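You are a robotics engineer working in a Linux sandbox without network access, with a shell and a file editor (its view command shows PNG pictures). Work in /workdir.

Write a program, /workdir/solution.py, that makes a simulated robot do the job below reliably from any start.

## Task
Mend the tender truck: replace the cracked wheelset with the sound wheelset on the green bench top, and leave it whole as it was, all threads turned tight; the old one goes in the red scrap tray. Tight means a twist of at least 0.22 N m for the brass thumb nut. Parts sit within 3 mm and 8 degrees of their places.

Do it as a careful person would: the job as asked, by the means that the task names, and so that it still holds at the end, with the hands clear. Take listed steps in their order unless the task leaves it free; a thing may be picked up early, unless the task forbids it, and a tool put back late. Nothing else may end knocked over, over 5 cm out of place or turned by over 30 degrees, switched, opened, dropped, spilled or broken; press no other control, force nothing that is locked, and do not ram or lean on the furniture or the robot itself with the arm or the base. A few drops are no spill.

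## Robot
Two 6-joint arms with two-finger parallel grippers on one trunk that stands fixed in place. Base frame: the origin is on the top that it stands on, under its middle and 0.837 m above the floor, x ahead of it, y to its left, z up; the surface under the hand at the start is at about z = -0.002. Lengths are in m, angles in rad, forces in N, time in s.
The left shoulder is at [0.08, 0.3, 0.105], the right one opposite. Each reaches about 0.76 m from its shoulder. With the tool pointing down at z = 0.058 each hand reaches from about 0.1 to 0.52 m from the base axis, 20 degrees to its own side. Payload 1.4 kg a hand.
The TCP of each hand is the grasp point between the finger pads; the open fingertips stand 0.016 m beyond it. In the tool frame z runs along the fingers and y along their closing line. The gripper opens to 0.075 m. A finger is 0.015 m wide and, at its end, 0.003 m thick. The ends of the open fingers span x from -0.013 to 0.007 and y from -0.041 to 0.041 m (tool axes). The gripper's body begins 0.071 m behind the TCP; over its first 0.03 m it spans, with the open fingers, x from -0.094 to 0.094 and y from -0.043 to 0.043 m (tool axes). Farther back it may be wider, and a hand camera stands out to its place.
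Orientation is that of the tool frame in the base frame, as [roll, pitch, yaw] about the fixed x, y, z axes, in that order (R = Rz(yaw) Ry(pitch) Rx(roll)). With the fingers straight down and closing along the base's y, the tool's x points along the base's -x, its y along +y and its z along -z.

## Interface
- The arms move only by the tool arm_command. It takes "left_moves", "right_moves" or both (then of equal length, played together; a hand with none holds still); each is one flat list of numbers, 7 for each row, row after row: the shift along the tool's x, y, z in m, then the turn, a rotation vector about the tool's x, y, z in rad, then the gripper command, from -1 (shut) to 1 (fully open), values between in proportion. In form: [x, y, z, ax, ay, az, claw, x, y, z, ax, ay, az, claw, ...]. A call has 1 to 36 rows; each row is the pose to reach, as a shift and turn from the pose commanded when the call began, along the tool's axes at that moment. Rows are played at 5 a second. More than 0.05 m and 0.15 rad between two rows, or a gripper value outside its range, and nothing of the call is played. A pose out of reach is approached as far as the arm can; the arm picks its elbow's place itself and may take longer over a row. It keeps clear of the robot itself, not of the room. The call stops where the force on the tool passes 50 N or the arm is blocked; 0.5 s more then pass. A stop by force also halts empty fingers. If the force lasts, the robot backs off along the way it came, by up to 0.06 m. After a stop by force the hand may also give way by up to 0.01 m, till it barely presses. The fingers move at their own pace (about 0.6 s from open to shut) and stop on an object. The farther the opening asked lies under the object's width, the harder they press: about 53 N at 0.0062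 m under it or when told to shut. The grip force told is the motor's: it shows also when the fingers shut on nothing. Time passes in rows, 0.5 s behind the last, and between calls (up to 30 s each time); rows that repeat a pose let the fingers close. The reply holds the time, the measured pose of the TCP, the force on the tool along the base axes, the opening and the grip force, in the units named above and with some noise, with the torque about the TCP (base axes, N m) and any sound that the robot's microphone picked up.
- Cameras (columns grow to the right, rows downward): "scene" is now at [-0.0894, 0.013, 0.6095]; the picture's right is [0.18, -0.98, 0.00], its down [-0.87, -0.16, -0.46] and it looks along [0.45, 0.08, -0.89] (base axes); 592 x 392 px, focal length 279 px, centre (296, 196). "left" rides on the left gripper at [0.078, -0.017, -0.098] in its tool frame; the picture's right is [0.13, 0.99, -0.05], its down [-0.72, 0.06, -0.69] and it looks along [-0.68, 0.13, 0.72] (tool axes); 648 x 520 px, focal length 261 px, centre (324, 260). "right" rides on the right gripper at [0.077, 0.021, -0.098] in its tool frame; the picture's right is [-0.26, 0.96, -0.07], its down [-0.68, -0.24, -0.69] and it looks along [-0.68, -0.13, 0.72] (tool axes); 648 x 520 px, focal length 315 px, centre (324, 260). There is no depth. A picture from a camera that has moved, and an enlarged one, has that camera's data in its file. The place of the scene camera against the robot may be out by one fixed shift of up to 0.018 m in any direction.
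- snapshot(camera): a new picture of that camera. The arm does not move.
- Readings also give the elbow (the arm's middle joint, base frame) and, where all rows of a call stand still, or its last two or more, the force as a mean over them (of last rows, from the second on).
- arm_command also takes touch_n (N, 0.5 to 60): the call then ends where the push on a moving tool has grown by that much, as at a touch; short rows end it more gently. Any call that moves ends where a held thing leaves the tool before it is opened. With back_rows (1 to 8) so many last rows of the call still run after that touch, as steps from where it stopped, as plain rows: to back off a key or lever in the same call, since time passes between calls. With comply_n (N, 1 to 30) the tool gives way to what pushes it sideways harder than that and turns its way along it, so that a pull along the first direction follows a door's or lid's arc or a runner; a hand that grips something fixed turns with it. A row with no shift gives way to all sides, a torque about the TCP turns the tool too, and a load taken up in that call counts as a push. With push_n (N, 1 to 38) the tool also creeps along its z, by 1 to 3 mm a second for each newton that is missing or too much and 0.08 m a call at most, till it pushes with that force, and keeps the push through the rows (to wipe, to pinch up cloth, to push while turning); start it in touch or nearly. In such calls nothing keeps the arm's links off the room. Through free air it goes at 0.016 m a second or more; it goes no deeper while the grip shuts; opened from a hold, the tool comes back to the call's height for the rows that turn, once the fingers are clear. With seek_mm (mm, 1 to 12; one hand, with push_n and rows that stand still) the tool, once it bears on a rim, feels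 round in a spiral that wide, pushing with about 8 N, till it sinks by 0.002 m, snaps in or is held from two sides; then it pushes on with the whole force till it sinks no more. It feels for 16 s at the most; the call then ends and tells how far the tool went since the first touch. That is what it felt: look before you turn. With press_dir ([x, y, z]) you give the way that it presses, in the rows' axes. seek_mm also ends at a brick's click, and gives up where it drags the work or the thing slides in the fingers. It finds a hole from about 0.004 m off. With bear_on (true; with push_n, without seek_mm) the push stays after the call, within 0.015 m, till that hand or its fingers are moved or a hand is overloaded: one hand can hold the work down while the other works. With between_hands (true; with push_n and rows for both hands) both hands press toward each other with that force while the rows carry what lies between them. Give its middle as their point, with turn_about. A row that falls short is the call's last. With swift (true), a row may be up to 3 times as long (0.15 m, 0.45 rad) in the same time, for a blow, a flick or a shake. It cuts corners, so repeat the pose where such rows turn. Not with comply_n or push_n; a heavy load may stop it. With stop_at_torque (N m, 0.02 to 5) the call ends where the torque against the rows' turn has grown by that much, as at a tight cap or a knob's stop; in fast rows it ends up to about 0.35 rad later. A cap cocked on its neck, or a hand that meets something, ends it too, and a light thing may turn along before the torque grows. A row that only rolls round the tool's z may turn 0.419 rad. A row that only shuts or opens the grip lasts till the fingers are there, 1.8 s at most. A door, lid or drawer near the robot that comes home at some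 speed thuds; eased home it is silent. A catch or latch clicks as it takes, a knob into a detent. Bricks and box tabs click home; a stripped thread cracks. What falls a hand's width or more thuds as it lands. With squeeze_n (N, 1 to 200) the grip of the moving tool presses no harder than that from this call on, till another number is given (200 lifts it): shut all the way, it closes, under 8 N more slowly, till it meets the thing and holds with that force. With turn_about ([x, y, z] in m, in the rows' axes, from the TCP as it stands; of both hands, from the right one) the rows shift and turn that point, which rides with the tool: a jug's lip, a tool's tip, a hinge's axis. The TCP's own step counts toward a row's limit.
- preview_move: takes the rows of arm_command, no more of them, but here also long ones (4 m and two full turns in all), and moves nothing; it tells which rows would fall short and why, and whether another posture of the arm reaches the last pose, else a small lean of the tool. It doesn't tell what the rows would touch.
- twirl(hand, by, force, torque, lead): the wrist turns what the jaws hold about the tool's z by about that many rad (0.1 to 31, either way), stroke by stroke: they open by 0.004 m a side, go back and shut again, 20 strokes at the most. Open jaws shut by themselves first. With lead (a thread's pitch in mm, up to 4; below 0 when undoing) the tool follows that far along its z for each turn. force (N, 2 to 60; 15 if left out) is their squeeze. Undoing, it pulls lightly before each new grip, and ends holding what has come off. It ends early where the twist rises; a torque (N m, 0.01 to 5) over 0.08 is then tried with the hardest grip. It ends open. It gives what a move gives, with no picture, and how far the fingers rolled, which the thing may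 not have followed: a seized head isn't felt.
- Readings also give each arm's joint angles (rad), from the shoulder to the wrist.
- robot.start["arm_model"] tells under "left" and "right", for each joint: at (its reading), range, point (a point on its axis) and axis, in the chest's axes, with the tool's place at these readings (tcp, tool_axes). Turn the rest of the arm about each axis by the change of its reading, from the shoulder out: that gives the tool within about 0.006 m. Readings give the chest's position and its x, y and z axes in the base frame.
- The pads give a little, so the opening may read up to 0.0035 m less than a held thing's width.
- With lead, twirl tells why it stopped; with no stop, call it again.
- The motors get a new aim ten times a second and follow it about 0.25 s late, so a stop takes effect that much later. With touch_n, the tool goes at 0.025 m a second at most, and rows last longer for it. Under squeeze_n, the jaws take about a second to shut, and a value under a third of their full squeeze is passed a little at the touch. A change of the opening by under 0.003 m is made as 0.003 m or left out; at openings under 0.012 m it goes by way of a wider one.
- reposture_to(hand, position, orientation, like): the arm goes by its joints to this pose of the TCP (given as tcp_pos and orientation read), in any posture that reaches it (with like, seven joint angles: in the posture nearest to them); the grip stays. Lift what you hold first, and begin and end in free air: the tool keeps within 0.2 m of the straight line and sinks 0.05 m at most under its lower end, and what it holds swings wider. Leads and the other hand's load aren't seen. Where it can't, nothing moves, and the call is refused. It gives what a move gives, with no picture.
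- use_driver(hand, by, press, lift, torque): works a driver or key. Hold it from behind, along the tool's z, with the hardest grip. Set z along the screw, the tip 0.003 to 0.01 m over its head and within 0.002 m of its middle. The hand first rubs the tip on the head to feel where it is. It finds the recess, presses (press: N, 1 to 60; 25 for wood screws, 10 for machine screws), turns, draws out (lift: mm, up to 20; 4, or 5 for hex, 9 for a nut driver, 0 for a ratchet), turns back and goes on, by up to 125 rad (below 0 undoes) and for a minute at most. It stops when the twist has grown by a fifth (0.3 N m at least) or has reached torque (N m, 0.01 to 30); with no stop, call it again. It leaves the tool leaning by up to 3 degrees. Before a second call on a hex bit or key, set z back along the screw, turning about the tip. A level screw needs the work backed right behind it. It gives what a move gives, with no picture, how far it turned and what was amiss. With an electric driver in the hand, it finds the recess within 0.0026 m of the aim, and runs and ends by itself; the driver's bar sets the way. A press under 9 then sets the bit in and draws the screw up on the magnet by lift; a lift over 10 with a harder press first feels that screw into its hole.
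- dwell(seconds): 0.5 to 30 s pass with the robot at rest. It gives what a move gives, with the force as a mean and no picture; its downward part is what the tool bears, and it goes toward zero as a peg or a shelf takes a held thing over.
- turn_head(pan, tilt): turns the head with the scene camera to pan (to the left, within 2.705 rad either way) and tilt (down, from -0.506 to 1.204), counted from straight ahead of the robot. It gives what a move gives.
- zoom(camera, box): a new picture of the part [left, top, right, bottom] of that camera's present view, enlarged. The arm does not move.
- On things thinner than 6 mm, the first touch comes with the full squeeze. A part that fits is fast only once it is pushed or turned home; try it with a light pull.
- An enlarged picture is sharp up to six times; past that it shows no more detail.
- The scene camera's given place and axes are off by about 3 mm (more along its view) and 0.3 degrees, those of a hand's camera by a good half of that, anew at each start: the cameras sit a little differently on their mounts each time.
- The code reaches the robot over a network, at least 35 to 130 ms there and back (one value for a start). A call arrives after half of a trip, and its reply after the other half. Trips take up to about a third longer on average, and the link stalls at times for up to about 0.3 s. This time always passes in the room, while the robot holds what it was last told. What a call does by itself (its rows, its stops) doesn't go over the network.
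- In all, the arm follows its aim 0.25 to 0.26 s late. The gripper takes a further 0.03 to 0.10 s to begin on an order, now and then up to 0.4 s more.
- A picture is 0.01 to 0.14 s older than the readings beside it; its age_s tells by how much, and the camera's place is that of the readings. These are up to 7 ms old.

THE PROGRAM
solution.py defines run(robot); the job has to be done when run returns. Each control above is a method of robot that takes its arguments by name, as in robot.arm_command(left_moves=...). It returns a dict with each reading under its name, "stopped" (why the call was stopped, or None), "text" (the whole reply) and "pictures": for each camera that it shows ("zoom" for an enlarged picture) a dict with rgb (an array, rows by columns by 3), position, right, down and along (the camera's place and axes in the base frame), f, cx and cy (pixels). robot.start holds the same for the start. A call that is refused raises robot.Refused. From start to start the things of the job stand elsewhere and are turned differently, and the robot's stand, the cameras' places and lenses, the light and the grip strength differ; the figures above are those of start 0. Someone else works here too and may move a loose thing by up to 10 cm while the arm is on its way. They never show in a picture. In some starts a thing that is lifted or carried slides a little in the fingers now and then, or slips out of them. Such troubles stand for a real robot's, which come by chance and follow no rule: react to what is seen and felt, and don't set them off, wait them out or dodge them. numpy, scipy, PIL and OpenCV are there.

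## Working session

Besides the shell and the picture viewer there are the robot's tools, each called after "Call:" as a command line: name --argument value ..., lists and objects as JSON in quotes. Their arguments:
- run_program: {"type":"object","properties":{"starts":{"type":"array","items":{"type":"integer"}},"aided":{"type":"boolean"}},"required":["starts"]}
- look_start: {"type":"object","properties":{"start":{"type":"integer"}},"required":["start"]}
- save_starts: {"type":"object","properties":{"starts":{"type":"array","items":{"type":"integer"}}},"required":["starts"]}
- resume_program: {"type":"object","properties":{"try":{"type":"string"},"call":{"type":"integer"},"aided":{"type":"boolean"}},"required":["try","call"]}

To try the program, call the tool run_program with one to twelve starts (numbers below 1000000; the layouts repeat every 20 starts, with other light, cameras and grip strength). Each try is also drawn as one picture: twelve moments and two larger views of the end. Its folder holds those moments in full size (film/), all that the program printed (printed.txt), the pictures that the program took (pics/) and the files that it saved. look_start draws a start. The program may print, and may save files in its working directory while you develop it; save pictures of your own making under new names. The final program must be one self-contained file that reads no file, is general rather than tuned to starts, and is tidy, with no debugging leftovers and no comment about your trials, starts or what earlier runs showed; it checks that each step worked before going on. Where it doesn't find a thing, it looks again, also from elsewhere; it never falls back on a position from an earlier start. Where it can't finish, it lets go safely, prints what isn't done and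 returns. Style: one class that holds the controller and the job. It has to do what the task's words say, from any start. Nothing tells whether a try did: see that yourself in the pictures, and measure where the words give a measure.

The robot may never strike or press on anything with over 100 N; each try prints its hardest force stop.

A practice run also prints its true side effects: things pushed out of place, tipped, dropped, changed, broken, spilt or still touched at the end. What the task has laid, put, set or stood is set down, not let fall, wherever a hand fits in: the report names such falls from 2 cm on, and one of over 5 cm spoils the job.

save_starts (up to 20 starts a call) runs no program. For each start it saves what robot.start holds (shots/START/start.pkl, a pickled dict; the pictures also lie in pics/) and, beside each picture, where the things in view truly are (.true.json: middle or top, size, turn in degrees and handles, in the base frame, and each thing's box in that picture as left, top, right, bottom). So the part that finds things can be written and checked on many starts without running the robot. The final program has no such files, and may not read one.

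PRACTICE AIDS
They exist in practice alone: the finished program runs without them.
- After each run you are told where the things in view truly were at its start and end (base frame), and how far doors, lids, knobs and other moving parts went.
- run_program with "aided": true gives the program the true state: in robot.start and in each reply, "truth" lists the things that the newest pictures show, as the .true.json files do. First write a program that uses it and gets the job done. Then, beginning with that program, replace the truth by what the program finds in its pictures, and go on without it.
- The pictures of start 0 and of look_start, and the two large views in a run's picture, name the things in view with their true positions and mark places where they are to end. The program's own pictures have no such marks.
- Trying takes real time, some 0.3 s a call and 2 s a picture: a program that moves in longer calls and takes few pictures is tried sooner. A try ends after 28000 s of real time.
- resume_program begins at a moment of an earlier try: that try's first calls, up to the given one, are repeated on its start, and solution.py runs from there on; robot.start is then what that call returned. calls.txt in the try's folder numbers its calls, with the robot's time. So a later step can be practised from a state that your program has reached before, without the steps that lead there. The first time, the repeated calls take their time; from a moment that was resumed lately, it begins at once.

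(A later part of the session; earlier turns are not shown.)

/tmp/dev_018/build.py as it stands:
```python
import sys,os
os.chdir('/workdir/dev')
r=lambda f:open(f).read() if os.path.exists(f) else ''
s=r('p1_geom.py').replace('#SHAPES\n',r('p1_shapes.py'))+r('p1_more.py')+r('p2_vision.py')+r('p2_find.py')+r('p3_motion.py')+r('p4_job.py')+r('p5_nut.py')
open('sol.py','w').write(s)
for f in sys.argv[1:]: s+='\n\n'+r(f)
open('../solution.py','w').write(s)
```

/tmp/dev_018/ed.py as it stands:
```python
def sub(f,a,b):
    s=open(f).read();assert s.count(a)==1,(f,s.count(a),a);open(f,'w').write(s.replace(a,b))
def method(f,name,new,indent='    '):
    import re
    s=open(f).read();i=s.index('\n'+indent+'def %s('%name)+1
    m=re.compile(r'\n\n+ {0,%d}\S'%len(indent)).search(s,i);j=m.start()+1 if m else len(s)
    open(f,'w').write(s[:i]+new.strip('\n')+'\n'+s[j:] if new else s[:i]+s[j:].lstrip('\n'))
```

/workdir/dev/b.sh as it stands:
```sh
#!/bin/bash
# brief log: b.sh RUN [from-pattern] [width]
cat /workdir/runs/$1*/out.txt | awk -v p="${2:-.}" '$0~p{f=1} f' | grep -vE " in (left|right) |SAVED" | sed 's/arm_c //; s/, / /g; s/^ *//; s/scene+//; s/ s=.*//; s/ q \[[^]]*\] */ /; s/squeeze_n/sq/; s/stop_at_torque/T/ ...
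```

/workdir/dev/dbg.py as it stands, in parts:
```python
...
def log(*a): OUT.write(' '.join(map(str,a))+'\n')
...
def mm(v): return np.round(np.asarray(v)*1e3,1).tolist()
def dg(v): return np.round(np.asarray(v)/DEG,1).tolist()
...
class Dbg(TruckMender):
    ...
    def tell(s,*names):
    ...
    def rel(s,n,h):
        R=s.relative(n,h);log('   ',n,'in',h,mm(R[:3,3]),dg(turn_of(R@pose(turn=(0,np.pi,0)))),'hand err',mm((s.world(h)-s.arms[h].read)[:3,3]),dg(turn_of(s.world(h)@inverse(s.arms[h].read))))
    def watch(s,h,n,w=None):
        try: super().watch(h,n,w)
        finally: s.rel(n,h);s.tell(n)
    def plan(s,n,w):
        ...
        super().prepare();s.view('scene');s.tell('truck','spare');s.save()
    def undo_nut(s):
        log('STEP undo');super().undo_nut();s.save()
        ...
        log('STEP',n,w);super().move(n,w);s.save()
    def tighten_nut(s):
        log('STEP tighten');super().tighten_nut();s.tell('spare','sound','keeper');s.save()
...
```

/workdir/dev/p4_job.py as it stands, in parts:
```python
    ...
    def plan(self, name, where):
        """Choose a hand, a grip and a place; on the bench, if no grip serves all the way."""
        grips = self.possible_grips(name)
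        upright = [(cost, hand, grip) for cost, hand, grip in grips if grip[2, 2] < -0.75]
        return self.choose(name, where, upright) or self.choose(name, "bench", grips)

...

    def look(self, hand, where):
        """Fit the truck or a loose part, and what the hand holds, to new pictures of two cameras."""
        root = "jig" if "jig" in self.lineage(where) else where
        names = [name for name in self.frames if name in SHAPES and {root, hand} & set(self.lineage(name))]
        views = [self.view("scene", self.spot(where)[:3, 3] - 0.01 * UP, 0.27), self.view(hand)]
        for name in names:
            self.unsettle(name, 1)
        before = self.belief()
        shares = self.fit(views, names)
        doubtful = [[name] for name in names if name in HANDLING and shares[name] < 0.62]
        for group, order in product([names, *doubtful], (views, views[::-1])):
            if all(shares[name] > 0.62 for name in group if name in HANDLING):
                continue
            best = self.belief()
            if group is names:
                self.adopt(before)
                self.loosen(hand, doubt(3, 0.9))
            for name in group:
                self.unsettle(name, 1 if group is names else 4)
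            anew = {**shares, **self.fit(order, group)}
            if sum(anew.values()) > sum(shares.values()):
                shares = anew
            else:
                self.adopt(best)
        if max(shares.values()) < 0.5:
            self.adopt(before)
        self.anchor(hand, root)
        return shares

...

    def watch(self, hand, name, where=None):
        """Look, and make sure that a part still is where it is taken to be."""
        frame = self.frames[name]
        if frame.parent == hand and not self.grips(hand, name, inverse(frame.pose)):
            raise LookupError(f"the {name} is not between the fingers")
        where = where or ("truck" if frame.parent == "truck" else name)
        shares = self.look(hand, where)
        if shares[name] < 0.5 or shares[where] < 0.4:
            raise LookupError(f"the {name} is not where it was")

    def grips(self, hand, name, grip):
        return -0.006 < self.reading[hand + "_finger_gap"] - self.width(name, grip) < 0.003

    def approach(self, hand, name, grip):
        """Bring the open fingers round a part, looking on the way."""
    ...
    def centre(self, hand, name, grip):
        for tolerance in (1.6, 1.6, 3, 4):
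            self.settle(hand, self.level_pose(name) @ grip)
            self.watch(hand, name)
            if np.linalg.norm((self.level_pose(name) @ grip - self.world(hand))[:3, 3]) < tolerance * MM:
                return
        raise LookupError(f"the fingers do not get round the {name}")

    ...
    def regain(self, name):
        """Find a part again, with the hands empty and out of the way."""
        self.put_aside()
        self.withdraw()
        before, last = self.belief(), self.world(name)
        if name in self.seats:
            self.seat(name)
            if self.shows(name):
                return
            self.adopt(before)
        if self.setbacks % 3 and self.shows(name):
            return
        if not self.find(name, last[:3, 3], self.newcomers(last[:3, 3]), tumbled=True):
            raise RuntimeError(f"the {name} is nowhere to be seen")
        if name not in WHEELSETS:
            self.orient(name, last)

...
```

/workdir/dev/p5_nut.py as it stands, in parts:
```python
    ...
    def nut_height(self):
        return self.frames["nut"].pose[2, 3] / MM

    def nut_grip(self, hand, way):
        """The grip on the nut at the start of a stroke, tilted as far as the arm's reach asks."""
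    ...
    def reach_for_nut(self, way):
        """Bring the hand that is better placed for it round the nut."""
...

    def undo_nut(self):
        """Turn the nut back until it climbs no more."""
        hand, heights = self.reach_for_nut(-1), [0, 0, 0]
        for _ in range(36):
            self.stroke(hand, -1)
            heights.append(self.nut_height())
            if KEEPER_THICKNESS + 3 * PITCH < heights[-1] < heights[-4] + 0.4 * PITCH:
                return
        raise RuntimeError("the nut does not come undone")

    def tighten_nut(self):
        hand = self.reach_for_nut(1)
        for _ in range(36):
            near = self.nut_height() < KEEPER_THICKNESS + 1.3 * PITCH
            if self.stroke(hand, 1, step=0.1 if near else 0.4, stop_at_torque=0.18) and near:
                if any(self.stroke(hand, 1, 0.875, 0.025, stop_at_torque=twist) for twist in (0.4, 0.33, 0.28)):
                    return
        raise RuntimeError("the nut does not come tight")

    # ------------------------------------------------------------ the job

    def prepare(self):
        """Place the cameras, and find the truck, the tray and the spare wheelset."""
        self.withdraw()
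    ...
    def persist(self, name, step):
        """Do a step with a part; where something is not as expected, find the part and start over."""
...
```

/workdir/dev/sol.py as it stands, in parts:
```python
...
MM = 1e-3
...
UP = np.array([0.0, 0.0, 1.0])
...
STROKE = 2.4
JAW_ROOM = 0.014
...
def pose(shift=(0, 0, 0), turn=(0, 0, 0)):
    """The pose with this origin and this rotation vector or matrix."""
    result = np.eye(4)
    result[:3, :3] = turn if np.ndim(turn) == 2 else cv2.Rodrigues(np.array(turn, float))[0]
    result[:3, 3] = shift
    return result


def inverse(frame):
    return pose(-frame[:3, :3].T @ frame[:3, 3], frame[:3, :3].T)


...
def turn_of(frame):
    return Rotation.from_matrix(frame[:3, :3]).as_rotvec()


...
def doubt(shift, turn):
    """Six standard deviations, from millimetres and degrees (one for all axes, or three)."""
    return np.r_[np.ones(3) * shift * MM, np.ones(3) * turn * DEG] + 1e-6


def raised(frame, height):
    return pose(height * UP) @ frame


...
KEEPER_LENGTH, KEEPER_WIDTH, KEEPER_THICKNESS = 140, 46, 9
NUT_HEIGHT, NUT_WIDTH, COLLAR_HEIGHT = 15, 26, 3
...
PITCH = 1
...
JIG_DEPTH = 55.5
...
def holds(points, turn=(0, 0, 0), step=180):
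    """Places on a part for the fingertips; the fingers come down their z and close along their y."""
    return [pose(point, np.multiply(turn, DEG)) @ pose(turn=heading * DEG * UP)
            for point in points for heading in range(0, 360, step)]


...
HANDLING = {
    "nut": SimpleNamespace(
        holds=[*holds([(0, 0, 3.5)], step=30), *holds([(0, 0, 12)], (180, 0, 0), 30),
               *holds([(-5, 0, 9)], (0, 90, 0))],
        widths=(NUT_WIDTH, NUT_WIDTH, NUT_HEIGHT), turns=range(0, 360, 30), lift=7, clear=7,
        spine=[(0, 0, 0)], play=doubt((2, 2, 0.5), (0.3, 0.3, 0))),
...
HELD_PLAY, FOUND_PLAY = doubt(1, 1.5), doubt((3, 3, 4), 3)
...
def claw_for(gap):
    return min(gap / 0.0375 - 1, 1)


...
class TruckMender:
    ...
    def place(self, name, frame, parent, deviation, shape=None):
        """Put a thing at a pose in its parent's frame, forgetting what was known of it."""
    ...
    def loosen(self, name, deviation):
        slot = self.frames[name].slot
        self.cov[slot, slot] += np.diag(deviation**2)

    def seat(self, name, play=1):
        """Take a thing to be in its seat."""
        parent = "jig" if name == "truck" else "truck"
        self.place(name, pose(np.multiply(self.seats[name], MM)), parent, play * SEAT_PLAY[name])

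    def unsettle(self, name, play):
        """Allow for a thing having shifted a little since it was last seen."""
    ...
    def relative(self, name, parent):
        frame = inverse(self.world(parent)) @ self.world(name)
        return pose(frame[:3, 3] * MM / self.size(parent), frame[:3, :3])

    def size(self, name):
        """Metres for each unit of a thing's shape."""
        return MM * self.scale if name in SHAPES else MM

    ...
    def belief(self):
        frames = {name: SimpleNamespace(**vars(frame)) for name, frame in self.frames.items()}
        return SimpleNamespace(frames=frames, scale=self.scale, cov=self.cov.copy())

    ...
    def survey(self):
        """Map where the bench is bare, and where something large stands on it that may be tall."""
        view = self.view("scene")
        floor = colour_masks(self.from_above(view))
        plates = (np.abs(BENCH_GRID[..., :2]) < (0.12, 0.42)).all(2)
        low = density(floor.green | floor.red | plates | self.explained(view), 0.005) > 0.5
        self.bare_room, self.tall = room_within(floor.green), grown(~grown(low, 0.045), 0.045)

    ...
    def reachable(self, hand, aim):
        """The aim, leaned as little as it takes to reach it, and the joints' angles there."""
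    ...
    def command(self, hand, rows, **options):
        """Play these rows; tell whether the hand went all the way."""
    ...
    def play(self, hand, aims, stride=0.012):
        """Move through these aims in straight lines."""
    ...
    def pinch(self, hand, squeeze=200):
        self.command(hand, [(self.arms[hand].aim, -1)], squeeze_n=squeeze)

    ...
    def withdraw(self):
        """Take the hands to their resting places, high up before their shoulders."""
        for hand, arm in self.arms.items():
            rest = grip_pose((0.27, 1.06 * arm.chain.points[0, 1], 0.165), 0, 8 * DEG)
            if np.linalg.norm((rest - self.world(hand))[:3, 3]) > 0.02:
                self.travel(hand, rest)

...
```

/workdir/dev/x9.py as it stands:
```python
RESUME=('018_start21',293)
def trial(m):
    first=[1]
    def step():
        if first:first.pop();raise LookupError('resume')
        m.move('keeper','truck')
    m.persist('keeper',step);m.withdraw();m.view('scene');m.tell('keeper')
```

View /workdir/runs/023_start33/film.png

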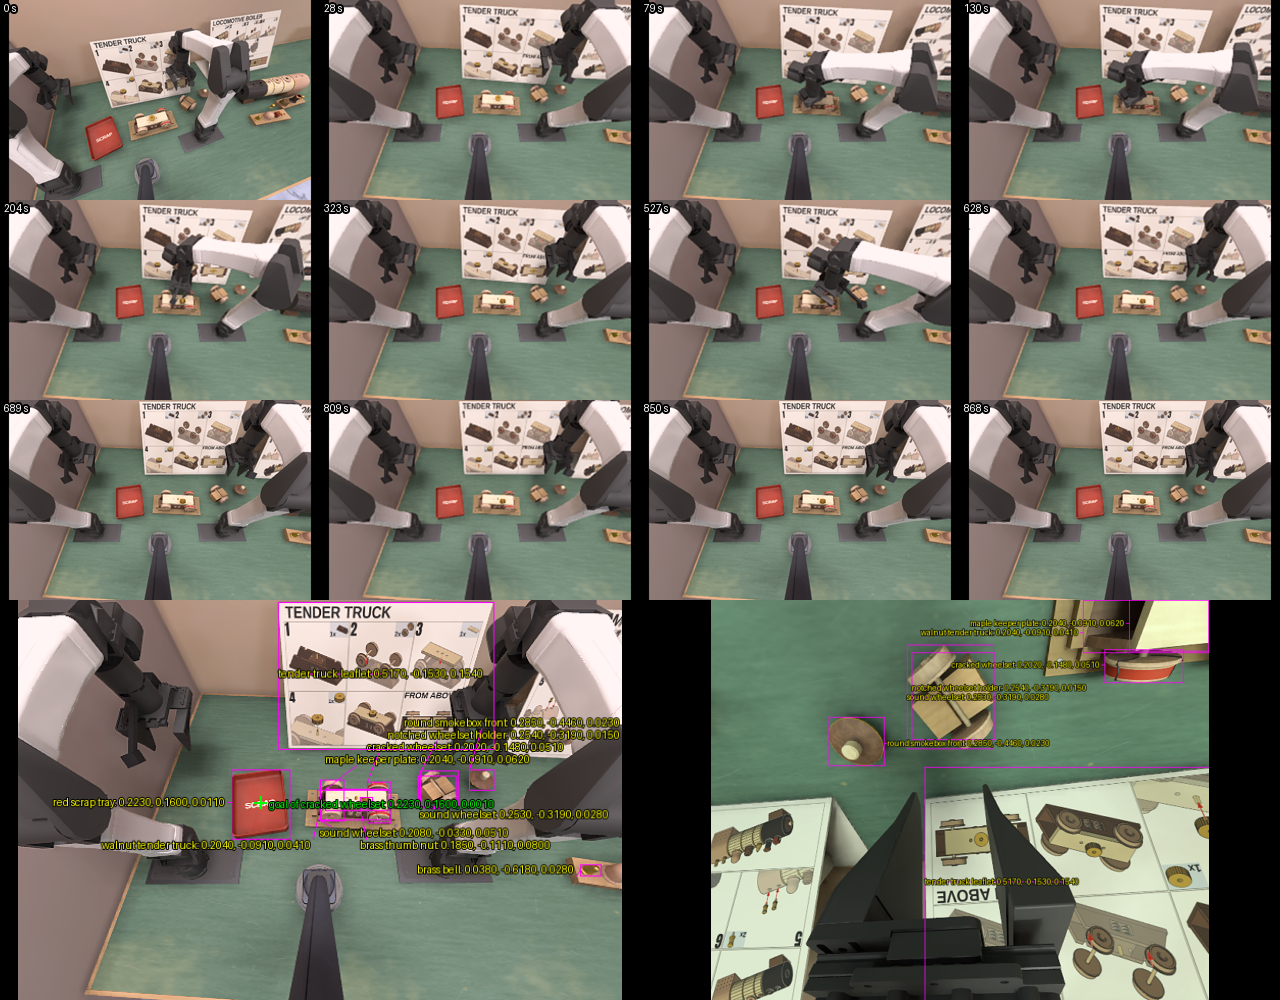

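```bash
cd /workdir/dev && ./b.sh 023_start33 "STEP undo" 150 | grep -v "^fit" | awk '/TROUBLE/{c++} c<1' | tail -32; ./b.sh 023_start33 "TROUBLE" 150 | head -32; echo; ./b.sh 023_start27 "STEP undo" 110 | grep -E "^nut|STEP|TROUBLE|left the" | head -44
```

```text
85 143s r n9 aim[202.5 -89.2 93.8]  at [201.7 -90.0 93.7] F [-0.5 -0.6 0.0] gap 41.4 0.0 
nut [0.0 0.0 13.4] [-0.0 0.0 0.0] | true [0.204 -0.09 0.079] -35.0 0 err [0.7 -0.7 0.3]
88 147s r n7 aim[202.5 -89.2 94.2] {'sq': 200} at [201.6 -90.4 91.0] F [1.0 2.5 0.1] gap 26.4 58.7 
89 149s r n7 aim[202.5 -89.2 93.8]  at [202.0 -88.4 93.6] F [2.5 3.1 1.0] gap 42.3 0.0 
90 152s r n9 aim[202.9 -89.4 93.7]  at [202.2 -89.4 93.9] F [-0.8 -0.1 0.3] gap 42.3 0.0 
nut [0.0 0.0 13.8] [-0.0 0.0 0.0] | true [0.204 -0.09 0.079] 101.0 0 err [1.0 -0.3 0.8]
93 156s r n7 aim[203.0 -89.5 94.1] {'sq': 200} at [201.4 -90.4 91.4] F [2.2 3.7 -0.7] gap 26.6 58.2 
94 158s r n7 aim[202.9 -89.4 93.7]  at [202.7 -88.1 93.7] F [2.0 2.6 1.2] gap 41.6 0.0 
95 160s r n9 aim[203.2 -89.3 93.8]  at [203.0 -89.3 93.5] F [0.7 -0.2 0.3] gap 41.6 0.2 
nut [0.0 0.0 14.1] [-0.0 0.0 0.0] | true [0.204 -0.09 0.08] -122.0 0 err [0.9 -0.7 0.1]
98 164s r n7 aim[203.2 -89.3 94.2] {'sq': 200} at [201.5 -90.0 90.9] F [-0.3 2.7 2.4] gap 26.2 57.6 
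99 166s r n7 aim[203.2 -89.3 93.8]  at [203.2 -87.8 93.2] F [2.5 4.5 1.9] gap 42.2 0.0 
100 169s r n9 aim[202.6 -89.5 94.4]  at [201.7 -90.2 94.1] F [-0.6 -0.6 -0.3] gap 42.2 0.1 
nut [0.0 0.0 14.6] [-0.0 0.0 0.0] | true [0.204 -0.09 0.08] 14.0 0 err [0.9 -0.6 0.6]
103 173s r n7 aim[202.6 -89.5 94.8] {'sq': 200} at [201.2 -89.9 91.4] F [2.1 3.0 0.6] gap 26.7 58.3 
104 175s r n7 aim[202.6 -89.5 94.4]  at [201.7 -88.8 94.2] F [2.2 2.8 1.0] gap 41.7 0.1 
105 178s r n9 aim[203.1 -89.1 94.9]  at [202.7 -89.4 94.3] F [-0.5 0.3 -1.2] gap 41.7 0.1 
nut [-0.0 0.0 15.0] [-0.1 -0.0 0.0] | true [0.204 -0.09 0.081] 150.0 0 err [0.5 -0.0 -0.0]
108 181s r n7 aim[203.1 -89.1 95.3] {'sq': 200} at [201.8 -89.6 93.6] F [0.9 4.4 2.1] gap 26.0 58.0 
109 184s r n7 aim[203.1 -89.1 94.9]  at [201.7 -88.2 94.2] F [2.6 2.2 0.9] gap 42.0 0.1 
110 186s r n9 aim[202.2 -88.6 95.4]  at [201.4 -88.6 94.2] F [-0.4 -0.4 -0.4] gap 42.0 0.1 
nut [0.1 0.0 15.2] [-0.0 0.0 0.0] | true [0.204 -0.09 0.081] -74.0 0 err [1.0 -0.6 0.3]
113 190s r n9 aim[202.7 -89.4 96.3]  at [201.8 -89.8 95.8] F [0.1 0.7 0.1] gap 42.0 0.2 
nut [0.0 0.0 15.2] [-0.0 0.0 0.0] | true [0.204 -0.09 0.081] -74.0 0 err [1.0 -0.6 0.3]
116 194s r n7 aim[202.7 -89.5 96.7] {'sq': 200} at [201.7 -90.2 95.5] F [0.3 1.5 0.0] gap 26.7 57.9 
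117 196s r n7 aim[202.7 -89.4 96.3]  at [202.7 -88.0 96.0] F [3.5 2.0 1.2] gap 41.7 0.1 
118 198s r n9 aim[203.2 -89.3 96.1]  at [202.4 -89.4 94.6] F [-0.3 -0.7 -0.7] gap 41.7 0.1 
nut [0.1 -0.0 15.4] [-0.0 0.0 0.0] | true [0.204 -0.091 0.081] 63.0 0 err [1.0 0.1 0.4]
121 202s r n7 aim[203.2 -89.3 96.5] {'sq': 200} at [202.6 -89.1 96.0] F [1.4 1.8 0.7] gap 26.1 57.6 
122 204s r n7 aim[203.2 -89.3 96.1]  at [203.6 -87.1 97.2] F [-0.8 -0.9 -1.0] gap 42.1 0.3 
123 207s r n9 aim[202.4 -89.5 96.6]  at [202.0 -89.8 95.7] F [-0.4 -0.2 -0.1] gap 42.1 0.1 
nut [-0.0 -0.2 15.0] [0.0 0.2 0.0] | true [0.184 -0.111 0.08] -98.0 90 err [20.7 20.2 0.9]
TROUBLE Looking again: the nut is not where it was.
126 216s r n21 aim[264.9 -317.0 183.3]  at [264.7 -316.6 181.9] F [-1.3 1.0 -0.3] gap 42.1 0.0 
fit@127 scene nut=0.17
fit@128 scene nut=0.17
hunt@130 scene nut 0.75 [175.8 -109.4 82.9] 33.4
hunt@131 scene nut 0.71 [174.7 -108.7 85.4] 95.5
hunt@132 scene nut 0.61 [165.6 -103.5 103.6] 7.7
hunt@133 scene nut 0.51 [182.2 -7.9 126.2] 74.4
hunt@134 scene nut 0.69 [174.5 -108.6 85.9] 95.6
hunt@135 scene nut 0.37 [190.5 -112.2 54.2] 21.3
hunt@136 scene nut 0.71 [150.4 -30.0 88.6] 111.2
hunt@137 scene nut 0.76 [193.9 -111.6 83.3] 84.8
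hunt@138 scene nut 0.00 [148.4 -353.3 28.7] 88.4
hunt@139 scene nut 0.34 [423.8 -327.6 -3.6] 0.1
hunt@139 scene nut 0.74 [413.0 -364.1 60.3] 133.2
hunt@140 scene nut 0.00 [156.4 -363.3 12.0] 80.9
hunt@141 scene nut 0.34 [422.9 -327.3 -2.7] 0.1
hunt@141 scene nut 0.76 [413.9 -360.3 54.9] 46.7
142 344s l n32 aim[212.0 -84.8 132.9]  at [212.8 -82.9 133.5] F [1.6 -1.5 1.8] gap 75.0 0.1 
hunt@143 left nut 0.19 [178.0 -111.1 73.1] 80.1
144 360s l n32 aim[275.0 323.9 185.6]  at [274.0 323.9 185.0] F [0.2 -1.2 -1.1] gap 75.0 0.2 
145 364s r n19 aim[201.8 -89.7 130.6]  at [201.6 -91.0 129.3] F [-2.7 -4.3 -1.6] gap 75.0 0.0 
hunt@146 right nut 0.68 [177.4 -110.1 73.4] 89.5
fit@147 scene nut=0.67
fit@148 scene nut=0.67
fit@149 scene nut=0.73
fit@150 scene nut=0.73
REGAINED None
nut [20.0 -9.1 24.7] [26.4 110.4 -123.8] | true [0.185 -0.111 0.08] -98.0 90 err [0.9 0.6 4.0]
STEP nut bench
151 382s r n19 aim[264.9 -317.0 183.3]  at [264.3 -315.9 181.6] F [0.1 0.6 -1.2] gap 75.0 0.0 
PLAN nut bench right tips [-2.4 0.0 9.7] head -180.0 tilt 54.0 goal [320.0 30.0 -0.6] -93.3 0.8s 26

STEP undo
nut [-0.0 0.1 9.1] [-0.1 -0.0 0.0] | true [0.253 0.007 0.064] -88.0 0 err [0.4 0.4 0.8]
nut [0.0 0.1 8.8] [-0.0 0.0 -0.0] | true [0.253 0.007 0.064] -88.0 0 err [0.2 0.3 0.6]
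nut [0.0 0.1 8.8] [-0.0 0.0 -0.0] | true [0.253 0.007 0.064] -88.0 0 err [0.2 0.4 0.5]
nut [0.0 0.0 8.8] [-0.0 0.0 0.0] | true [0.252 0.007 0.064] 49.0 0 err [0.7 0.1 0.5]
nut [0.0 0.0 9.1] [-0.0 0.0 0.0] | true [0.252 0.007 0.064] -175.0 0 err [0.7 -0.1 0.7]
nut [0.0 -0.0 9.6] [0.0 0.0 0.0] | true [0.252 0.007 0.065] -38.0 0 err [0.7 -0.2 0.2]
nut [0.0 0.0 9.9] [-0.0 0.0 0.0] | true [0.252 0.007 0.065] 98.0 0 err [0.8 -0.1 0.4]
nut [0.0 0.0 10.3] [-0.0 0.0 0.0] | true [0.252 0.007 0.066] -126.0 0 err [0.9 -0.1 -0.3]
nut [0.0 0.0 10.8] [-0.0 0.0 -0.0] | true [0.252 0.007 0.066] 11.0 0 err [0.9 -0.1 0.1]
nut [0.0 0.0 11.1] [-0.0 0.0 -0.0] | true [0.252 0.007 0.066] 147.0 0 err [0.9 -0.1 0.4]
nut [0.0 -0.0 11.5] [0.0 0.0 0.0] | true [0.252 0.007 0.067] -76.0 0 err [0.9 -0.1 -0.3]
nut [0.0 0.0 11.8] [-0.0 0.0 -0.0] | true [0.252 0.007 0.067] 60.0 0 err [1.0 -0.0 -0.0]
nut [0.0 0.0 12.1] [-0.0 0.0 -0.0] | true [0.252 0.007 0.067] -163.0 0 err [1.1 -0.1 0.2]
nut [0.0 0.0 12.4] [-0.0 0.0 -0.0] | true [0.252 0.007 0.068] -27.0 0 err [1.1 0.0 -0.5]
nut [0.1 0.0 13.1] [-0.0 0.0 -0.0] | true [0.252 0.007 0.068] 110.0 0 err [1.1 -0.1 0.1]
nut [0.0 0.0 13.4] [-0.0 0.0 0.0] | true [0.252 0.007 0.068] -113.0 0 err [1.1 -0.0 0.4]
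nut [0.1 0.0 13.9] [-0.0 0.0 -0.0] | true [0.253 0.007 0.069] 23.0 0 err [0.4 -0.1 -0.2]
nut [0.0 0.0 14.1] [-0.0 0.0 0.0] | true [0.252 0.007 0.069] 160.0 0 err [1.0 -0.0 0.0]
nut [0.0 0.1 14.2] [-0.0 0.0 -0.0] | true [0.252 0.007 0.069] -62.0 0 err [1.2 -0.0 0.0]
nut [0.0 0.1 14.3] [-0.0 0.0 -0.0] | true [0.252 0.007 0.069] 75.0 0 err [1.2 -0.0 0.1]
STEP nut bench
nut [0.1 0.0 14.6] [-0.0 0.0 0.0] | true [0.252 0.007 0.069] 75.0 0 err [1.0 -0.1 0.4]
nut [0.1 0.1 14.5] [-0.0 0.1 -0.0] | true [0.252 0.007 0.069] 75.0 0 err [1.1 -0.1 0.3]
nut [0.1 0.0 14.6] [-0.0 0.1 0.0] | true [0.252 0.007 0.069] 75.0 0 err [1.1 -0.1 0.3]
nut [-0.1 0.6 14.7] [0.8 -0.8 87.7] | true [0.252 0.007 0.069] 75.0 0 err [1.2 0.1 0.9]
TROUBLE Looking again: the nut does not come off the truck.
nut [-0.0 0.0 14.3] [0.0 0.0 0.0] | true [0.252 0.007 0.069] 75.0 0 err [0.7 0.1 0.5]
STEP undo
nut [-0.0 0.1 14.3] [-0.0 -0.0 -0.0] | true [0.252 0.007 0.069] 75.0 0 err [1.1 0.1 0.4]
nut [0.0 0.1 13.9] [-0.0 0.0 -0.0] | true [0.252 0.007 0.069] 75.0 0 err [1.1 0.1 0.0]
nut [0.0 0.1 13.9] [-0.0 0.0 0.0] | true [0.252 0.007 0.069] 75.0 0 err [1.0 0.1 0.0]
nut [0.0 0.0 14.0] [-0.0 0.0 -0.0] | true [0.253 0.008 0.069] 76.0 0 err [-0.0 -0.0 0.3]
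nut [0.0 0.0 14.0] [-0.0 0.0 0.0] | true [0.253 0.008 0.069] 76.0 0 err [0.1 0.0 0.4]
nut [0.0 0.1 14.0] [-0.0 0.0 -0.0] | true [0.253 0.008 0.069] 76.0 0 err [0.2 -0.0 0.3]
nut [0.0 0.0 13.9] [-0.0 0.0 0.0] | true [0.253 0.008 0.069] 76.0 0 err [0.1 -0.0 0.1]
nut [-0.0 0.1 13.7] [-0.0 0.0 0.0] | true [0.253 0.008 0.069] 76.0 0 err [0.1 -0.0 -0.1]
nut [0.0 0.1 14.0] [-0.0 0.0 -0.0] | true [0.253 0.008 0.069] 76.0 0 err [0.1 -0.1 0.3]
nut [0.1 0.1 14.3] [-0.0 0.0 0.0] | true [0.252 0.008 0.069] 149.0 0 err [0.9 -0.2 0.5]
nut [0.0 0.0 14.1] [-0.0 0.0 0.0] | true [0.252 0.008 0.069] 149.0 0 err [0.8 -0.1 0.4]
nut [0.1 0.0 14.3] [-0.0 0.0 0.0] | true [0.252 0.008 0.069] 149.0 0 err [0.9 -0.2 0.6]
nut [-0.0 0.1 14.1] [-0.0 -0.0 -0.0] | true [0.252 0.008 0.069] -75.0 0 err [0.8 -0.1 0.3]
STEP nut bench
nut [0.1 0.0 14.5] [-0.0 0.0 -0.0] | true [0.252 0.008 0.069] -75.0 0 err [0.8 -0.2 0.8]
```

```bash
cd /workdir/dev; ./b.sh 023_start27 "^(10[0-9]) " 200 | grep -E "^[0-9]|STEP|TROUBLE" | awk '$1+0<440' | head -48
```

```text
100 191s l n7 aim[254.7 0.5 82.2] {'sq': 200} at [252.7 3.4 81.5] F [2.3 -1.4 2.6] gap 23.6 49.8 
101 193s l n7 aim[254.7 0.5 81.8]  at [255.9 0.4 80.4] F [0.9 -1.3 1.0] gap 38.5 0.0 
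102 196s l n9 aim[254.0 0.2 82.6]  at [253.6 0.7 82.4] F [-0.8 1.7 -0.7] gap 38.5 0.0 
105 199s l n7 aim[254.0 0.2 82.9] {'sq': 200} at [252.9 3.2 82.2] F [3.0 -3.0 2.1] gap 24.1 50.0 
106 202s l n7 aim[254.0 0.2 82.6]  at [255.8 0.4 81.2] F [0.3 0.9 0.8] gap 39.1 0.0 
107 204s l n9 aim[254.8 0.1 82.4]  at [254.8 -0.1 81.9] F [0.0 0.2 -0.4] gap 39.1 0.0 
110 210s l n7 aim[254.8 0.1 82.8] {'sq': 200} at [253.0 3.3 81.8] F [3.0 -4.5 0.7] gap 23.6 49.8 
111 213s l n7 aim[254.8 0.1 82.4]  at [257.1 0.8 81.7] F [2.2 -5.5 0.9] gap 39.4 0.0 
112 215s l n9 aim[254.2 0.4 83.0]  at [254.1 0.7 82.2] F [-0.6 0.7 0.2] gap 39.4 0.1 
115 221s l n7 aim[254.2 0.4 83.4] {'sq': 200} at [251.7 3.2 82.2] F [3.6 -2.6 2.5] gap 24.1 50.0 
116 224s l n7 aim[254.2 0.4 83.0]  at [255.6 1.5 82.1] F [2.5 -4.5 1.5] gap 39.1 0.0 
117 226s l n9 aim[254.0 -0.1 83.2]  at [254.0 0.3 82.2] F [-0.5 -0.2 -0.9] gap 39.1 0.1 
STEP nut bench
120 233s l n27 aim[268.8 311.5 182.2]  at [268.8 311.1 180.3] F [-0.4 -0.5 -0.9] gap 39.1 0.0 
239 253s l n25 aim[254.3 0.5 122.6]  at [254.7 1.2 123.3] F [-1.5 2.6 -0.8] gap 39.1 0.1 
242 255s l n2 aim[253.1 2.9 102.4]  at [254.1 3.2 101.4] F [1.9 -3.8 1.6] gap 39.1 0.1 
245 259s l n10 aim[254.3 2.7 83.1]  at [254.4 2.4 82.3] F [0.0 -0.5 0.5] gap 39.1 0.0 
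248 262s l n1 aim[254.3 2.7 83.1] {'sq': 200} at [254.7 2.7 82.3] F [-0.8 0.4 0.1] gap 23.6 50.0 
249 263s l n3 aim[254.3 2.7 91.1]  at [254.6 2.5 88.5] F [-0.4 0.6 -1.5] gap 23.8 49.5 
252 268s l n5 aim[254.3 2.7 83.1]  at [255.1 2.1 88.2] F [1.7 -2.6 4.6] gap 23.2 50.2 
253 270s l n1 aim[254.3 2.7 83.1] {'sq': 200} at [254.7 2.2 88.4] F [-0.3 -0.8 0.8] gap 38.3 0.0 
TROUBLE Looking again: the nut does not come off the truck.
254 276s l n27 aim[269.1 314.4 181.3]  at [269.1 313.7 179.7] F [-0.7 -0.7 -1.1] gap 38.3 0.0 
STEP undo
256 282s l n25 aim[254.1 3.4 122.1]  at [254.4 4.5 122.9] F [-0.9 1.9 0.2] gap 38.3 0.1 
259 286s l n2 aim[253.3 0.4 102.6]  at [253.6 0.9 103.7] F [1.2 -3.0 0.8] gap 38.3 0.0 
262 290s l n10 aim[254.3 0.3 83.1]  at [254.8 1.0 82.2] F [-0.1 0.8 -0.2] gap 38.3 0.1 
265 296s l n7 aim[254.3 0.3 83.4] {'sq': 200} at [267.1 -8.3 82.8] F [0.5 0.1 -0.3] gap 0.0 34.9 stopped in row 7 (left hand): the held thing left the tool; the commanded pose is now the measured one 
266 298s l n7 aim[254.3 0.3 83.1]  at [252.5 2.5 83.3] F [-1.5 2.0 -1.4] gap 39.1 0.1 
267 300s l n9 aim[253.6 0.3 83.3]  at [249.5 2.8 84.0] F [-0.5 1.9 -1.1] gap 39.1 0.0 
270 306s l n9 aim[256.9 0.3 82.5]  at [252.9 2.5 83.9] F [-0.5 -0.3 -0.5] gap 39.1 0.1 
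273 312s l n9 aim[257.3 0.3 81.8]  at [253.5 2.3 82.1] F [-0.7 0.3 -0.3] gap 39.1 0.0 
276 318s l n7 aim[257.3 0.3 82.2] {'sq': 200} at [263.6 -6.1 83.7] F [-0.6 1.3 -0.3] gap 0.0 38.3 stopped in row 7 (left hand): the held thing left the tool; the commanded pose is now the measured one
277 320s l n6 aim[257.3 0.3 81.8]  at [259.0 1.2 80.5] F [-1.1 3.1 -1.7] gap 39.1 0.1 
278 322s l n9 aim[257.3 0.1 82.1]  at [257.4 0.4 81.8] F [-0.2 2.7 -1.2] gap 39.1 0.0 
281 328s l n9 aim[255.3 0.5 82.7]  at [255.6 0.6 82.1] F [-0.1 0.4 -0.2] gap 39.1 0.1 
284 334s l n9 aim[254.5 1.0 83.0]  at [254.1 1.3 83.2] F [-0.1 -0.6 0.7] gap 39.1 0.0 
287 338s l n7 aim[254.4 1.0 83.3] {'sq': 200} at [266.3 -9.8 84.0] F [-0.3 0.1 -0.3] gap 0.0 38.4 stopped in row 7 (left hand): the held thing left the tool; the commanded pose is now the measured one
288 340s l n6 aim[254.5 1.0 83.0]  at [253.0 3.9 82.8] F [2.5 -3.3 0.0] gap 39.1 0.0 
289 342s l n9 aim[254.2 0.9 82.6]  at [251.2 2.5 83.3] F [-0.5 0.6 -0.2] gap 39.1 0.0 
292 346s l n9 aim[255.9 0.6 82.4]  at [252.8 3.1 83.0] F [-0.9 1.4 -0.6] gap 39.1 0.0 
295 352s l n9 aim[256.8 -0.1 82.0]  at [253.8 1.8 82.4] F [-0.4 -1.3 -0.8] gap 39.1 0.1 
298 357s l n7 aim[256.8 -0.1 82.3] {'sq': 200} at [252.6 4.1 82.8] F [3.5 -2.5 3.2] gap 24.1 50.0 
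299 359s l n7 aim[256.8 -0.1 82.0]  at [255.1 2.5 81.8] F [2.4 -4.5 1.1] gap 39.1 0.1 
300 361s l n9 aim[257.1 -0.1 82.2]  at [254.4 2.4 82.0] F [0.2 0.9 -0.6] gap 39.1 0.1 
STEP nut bench
303 369s l n27 aim[269.2 312.0 182.4]  at [268.3 313.7 183.0] F [0.2 -0.3 -0.2] gap 39.1 0.1 
413 387s l n25 aim[254.2 1.9 123.0]  at [252.8 4.7 124.6] F [-0.5 2.9 -1.3] gap 39.1 0.0 
```

```bash
cd /workdir/dev && mkdir -p bak023 && cp p*.py bak023/ && python3 - <<'E'
from ed import *
sub('p4_job.py','''    def look(self, hand, where):
''','''    def look(self, hand, where, pulling=False):
''')
sub('p4_job.py','''        for name in names:
            self.unsettle(name, 1)
        before = self.belief()
''','''        for name in names:
            self.unsettle(name, 8 if pulling and name == "truck" else 1)
        before = self.belief()
''')
sub('p4_job.py','''                self.loosen(hand, doubt(3, 0.9))
            for name in group:
                self.unsettle(name, 1 if group is names else 4)
''','''                self.loosen(hand, doubt(3, 0.9))
            else:
                self.unsettle(group[0], 4)
''')
sub('p4_job.py','def watch(self, hand, name, where=None):','def watch(self, hand, name, where=None, pulling=False):')
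sub('p4_job.py','shares = self.look(hand, where)','shares = self.look(hand, where, pulling)')
method('p4_job.py','pick','''
    def lift_off(self, hand, name, grip):
        """Lift a gripped part off the truck, pulling lightly at first; go back down if it holds."""
        start, height = self.arms[hand].aim, self.relative(name, "truck")[2, 3]
        self.place(name, inverse(grip), hand, HELD_PLAY)
        for rise in (0.007, HANDLING[name].lift * self.size(name) + 0.004):
            self.play(hand, [self.reachable(hand, raised(start, rise))[0]], 0.003)
            self.watch(hand, name, "truck", pulling=True)
            if self.relative(name, "truck")[2, 3] < height + 0.28 * rise:
                self.play(hand, [start], 0.002)
                self.seat(name)
                return False
        return True

    def pick(self, plan):
        """Take hold of the part and lift it out of its place."""
        name, hand = plan.name, plan.hand
        self.approach(hand, name, plan.grip)
        self.pinch(hand)
        if not self.grips(hand, name, plan.grip):
            raise LookupError(f"the fingers missed the {name}")
        if self.frames[name].parent != "truck":
            self.place(name, inverse(plan.grip), hand, HELD_PLAY)
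            self.rise(hand, HANDLING[name].lift * self.size(name) + 0.003, 0.003)
            self.watch(hand, name)
        elif not self.lift_off(hand, name, plan.grip):
            raise LookupError(f"the {name} does not come off the truck")
''')
method('p5_nut.py','stroke','''
    def twist(self, hand, way, angle=STROKE, step=0.4, press=0.0, **options):
        """Take the nut and roll the wrist, bearing down if asked; tell whether the torque ended the roll."""
        start, lead = self.arms[hand].aim, PITCH / (2 * np.pi)
        self.command(hand, [(start @ pose((lead * MM * roll + press * abs(roll) / angle) * UP, roll * UP), -1)
                            for roll in way * np.linspace(0, angle, 1 + round(angle / step))],
                     squeeze_n=200, **options)
        rolled = turn_of(inverse(start) @ self.arms[hand].aim)[2]
        self.seats["nut"] = (0, 0, max(self.nut_height() - lead * rolled, KEEPER_THICKNESS))
        self.seat("nut")
        return "torque" in (self.reading["stopped"] or "")

    def stroke(self, hand, way, **options):
        """Twist the nut, let go and roll back; tell whether it is stiff, or has come off in the fingers."""
        arm, start = self.arms[hand], self.arms[hand].aim
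        stiff = self.twist(hand, way, **options)
        if (way < 0 and self.nut_height() > KEEPER_THICKNESS + 4 * PITCH
                and self.lift_off(hand, "nut", self.nut_grip(hand, -way))):
            return True
        rolled, claw = turn_of(inverse(start) @ arm.aim)[2], claw_for(NUT_WIDTH * self.size("nut") + JAW_ROOM)
        self.command(hand, [(start @ pose(turn=roll * UP), claw)
                            for roll in np.linspace(rolled, 0, 2 + int(abs(rolled) / 0.41))])
        self.centre(hand, "nut", self.nut_grip(hand, way))
        self.seats["nut"] = (0, 0, self.nut_height())
        return stiff
''')
method('p5_nut.py','undo_nut','''
    def undo_nut(self):
        """Turn the nut back until it comes off in the fingers."""
        hand = self.reach_for_nut(-1)
        if not any(self.stroke(hand, -1) for _ in range(36)):
            raise RuntimeError("the nut does not come undone")
''')
method('p5_nut.py','tighten_nut','''
    def tighten_nut(self):
        """Start the nut under a light push, run it down, and tighten it in slow strokes."""
        hand = self.reach_for_nut(1)
        self.stroke(hand, 1, press=0.004, stop_at_torque=0.18)
        for _ in range(36):
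            near = self.nut_height() < KEEPER_THICKNESS + 1.3 * PITCH
            if self.stroke(hand, 1, step=0.1 if near else 0.4, stop_at_torque=0.18) and near:
                if any(self.stroke(hand, 1, angle=0.875, step=0.025, stop_at_torque=torque)
                       for torque in (0.4, 0.33, 0.28)):
                    return
        raise RuntimeError("the nut does not come tight")
''')
sub('p5_nut.py','''        self.withdraw()
        self.approach(hand, "nut"''','''        self.withdraw()
        self.survey()
        self.approach(hand, "nut"''')
sub('dbg.py','''    def watch(s,h,n,w=None):
        try: super().watch(h,n,w)
        finally: s.rel(n,h);s.tell(n)''','''    def watch(s,h,n,w=None,pulling=False):
        try: super().watch(h,n,w,pulling)
        finally:
            s.rel(n,h);s.tell(n)
            if pulling:log('    PULL',n,mm(s.relative(n,'truck')[2,3]),'truck',mm(s.frames['truck'].pose[2,3]-JIG_DEPTH*MM),dg(turn_of(s.frames['truck'].pose)),'true',[(t['centre'][2],t['tilt']) for t in s.robot.truth or [] if t['name'] in('walnut tender truck','brass thumb nut')])''')
open('xc.py','w').write('''def trial(m):
    m.persist(None,m.prepare);m.persist('nut',m.take_nut_off)
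''')
E
python3 build.py dbg.py xc.py
```

```text
(no output)
```

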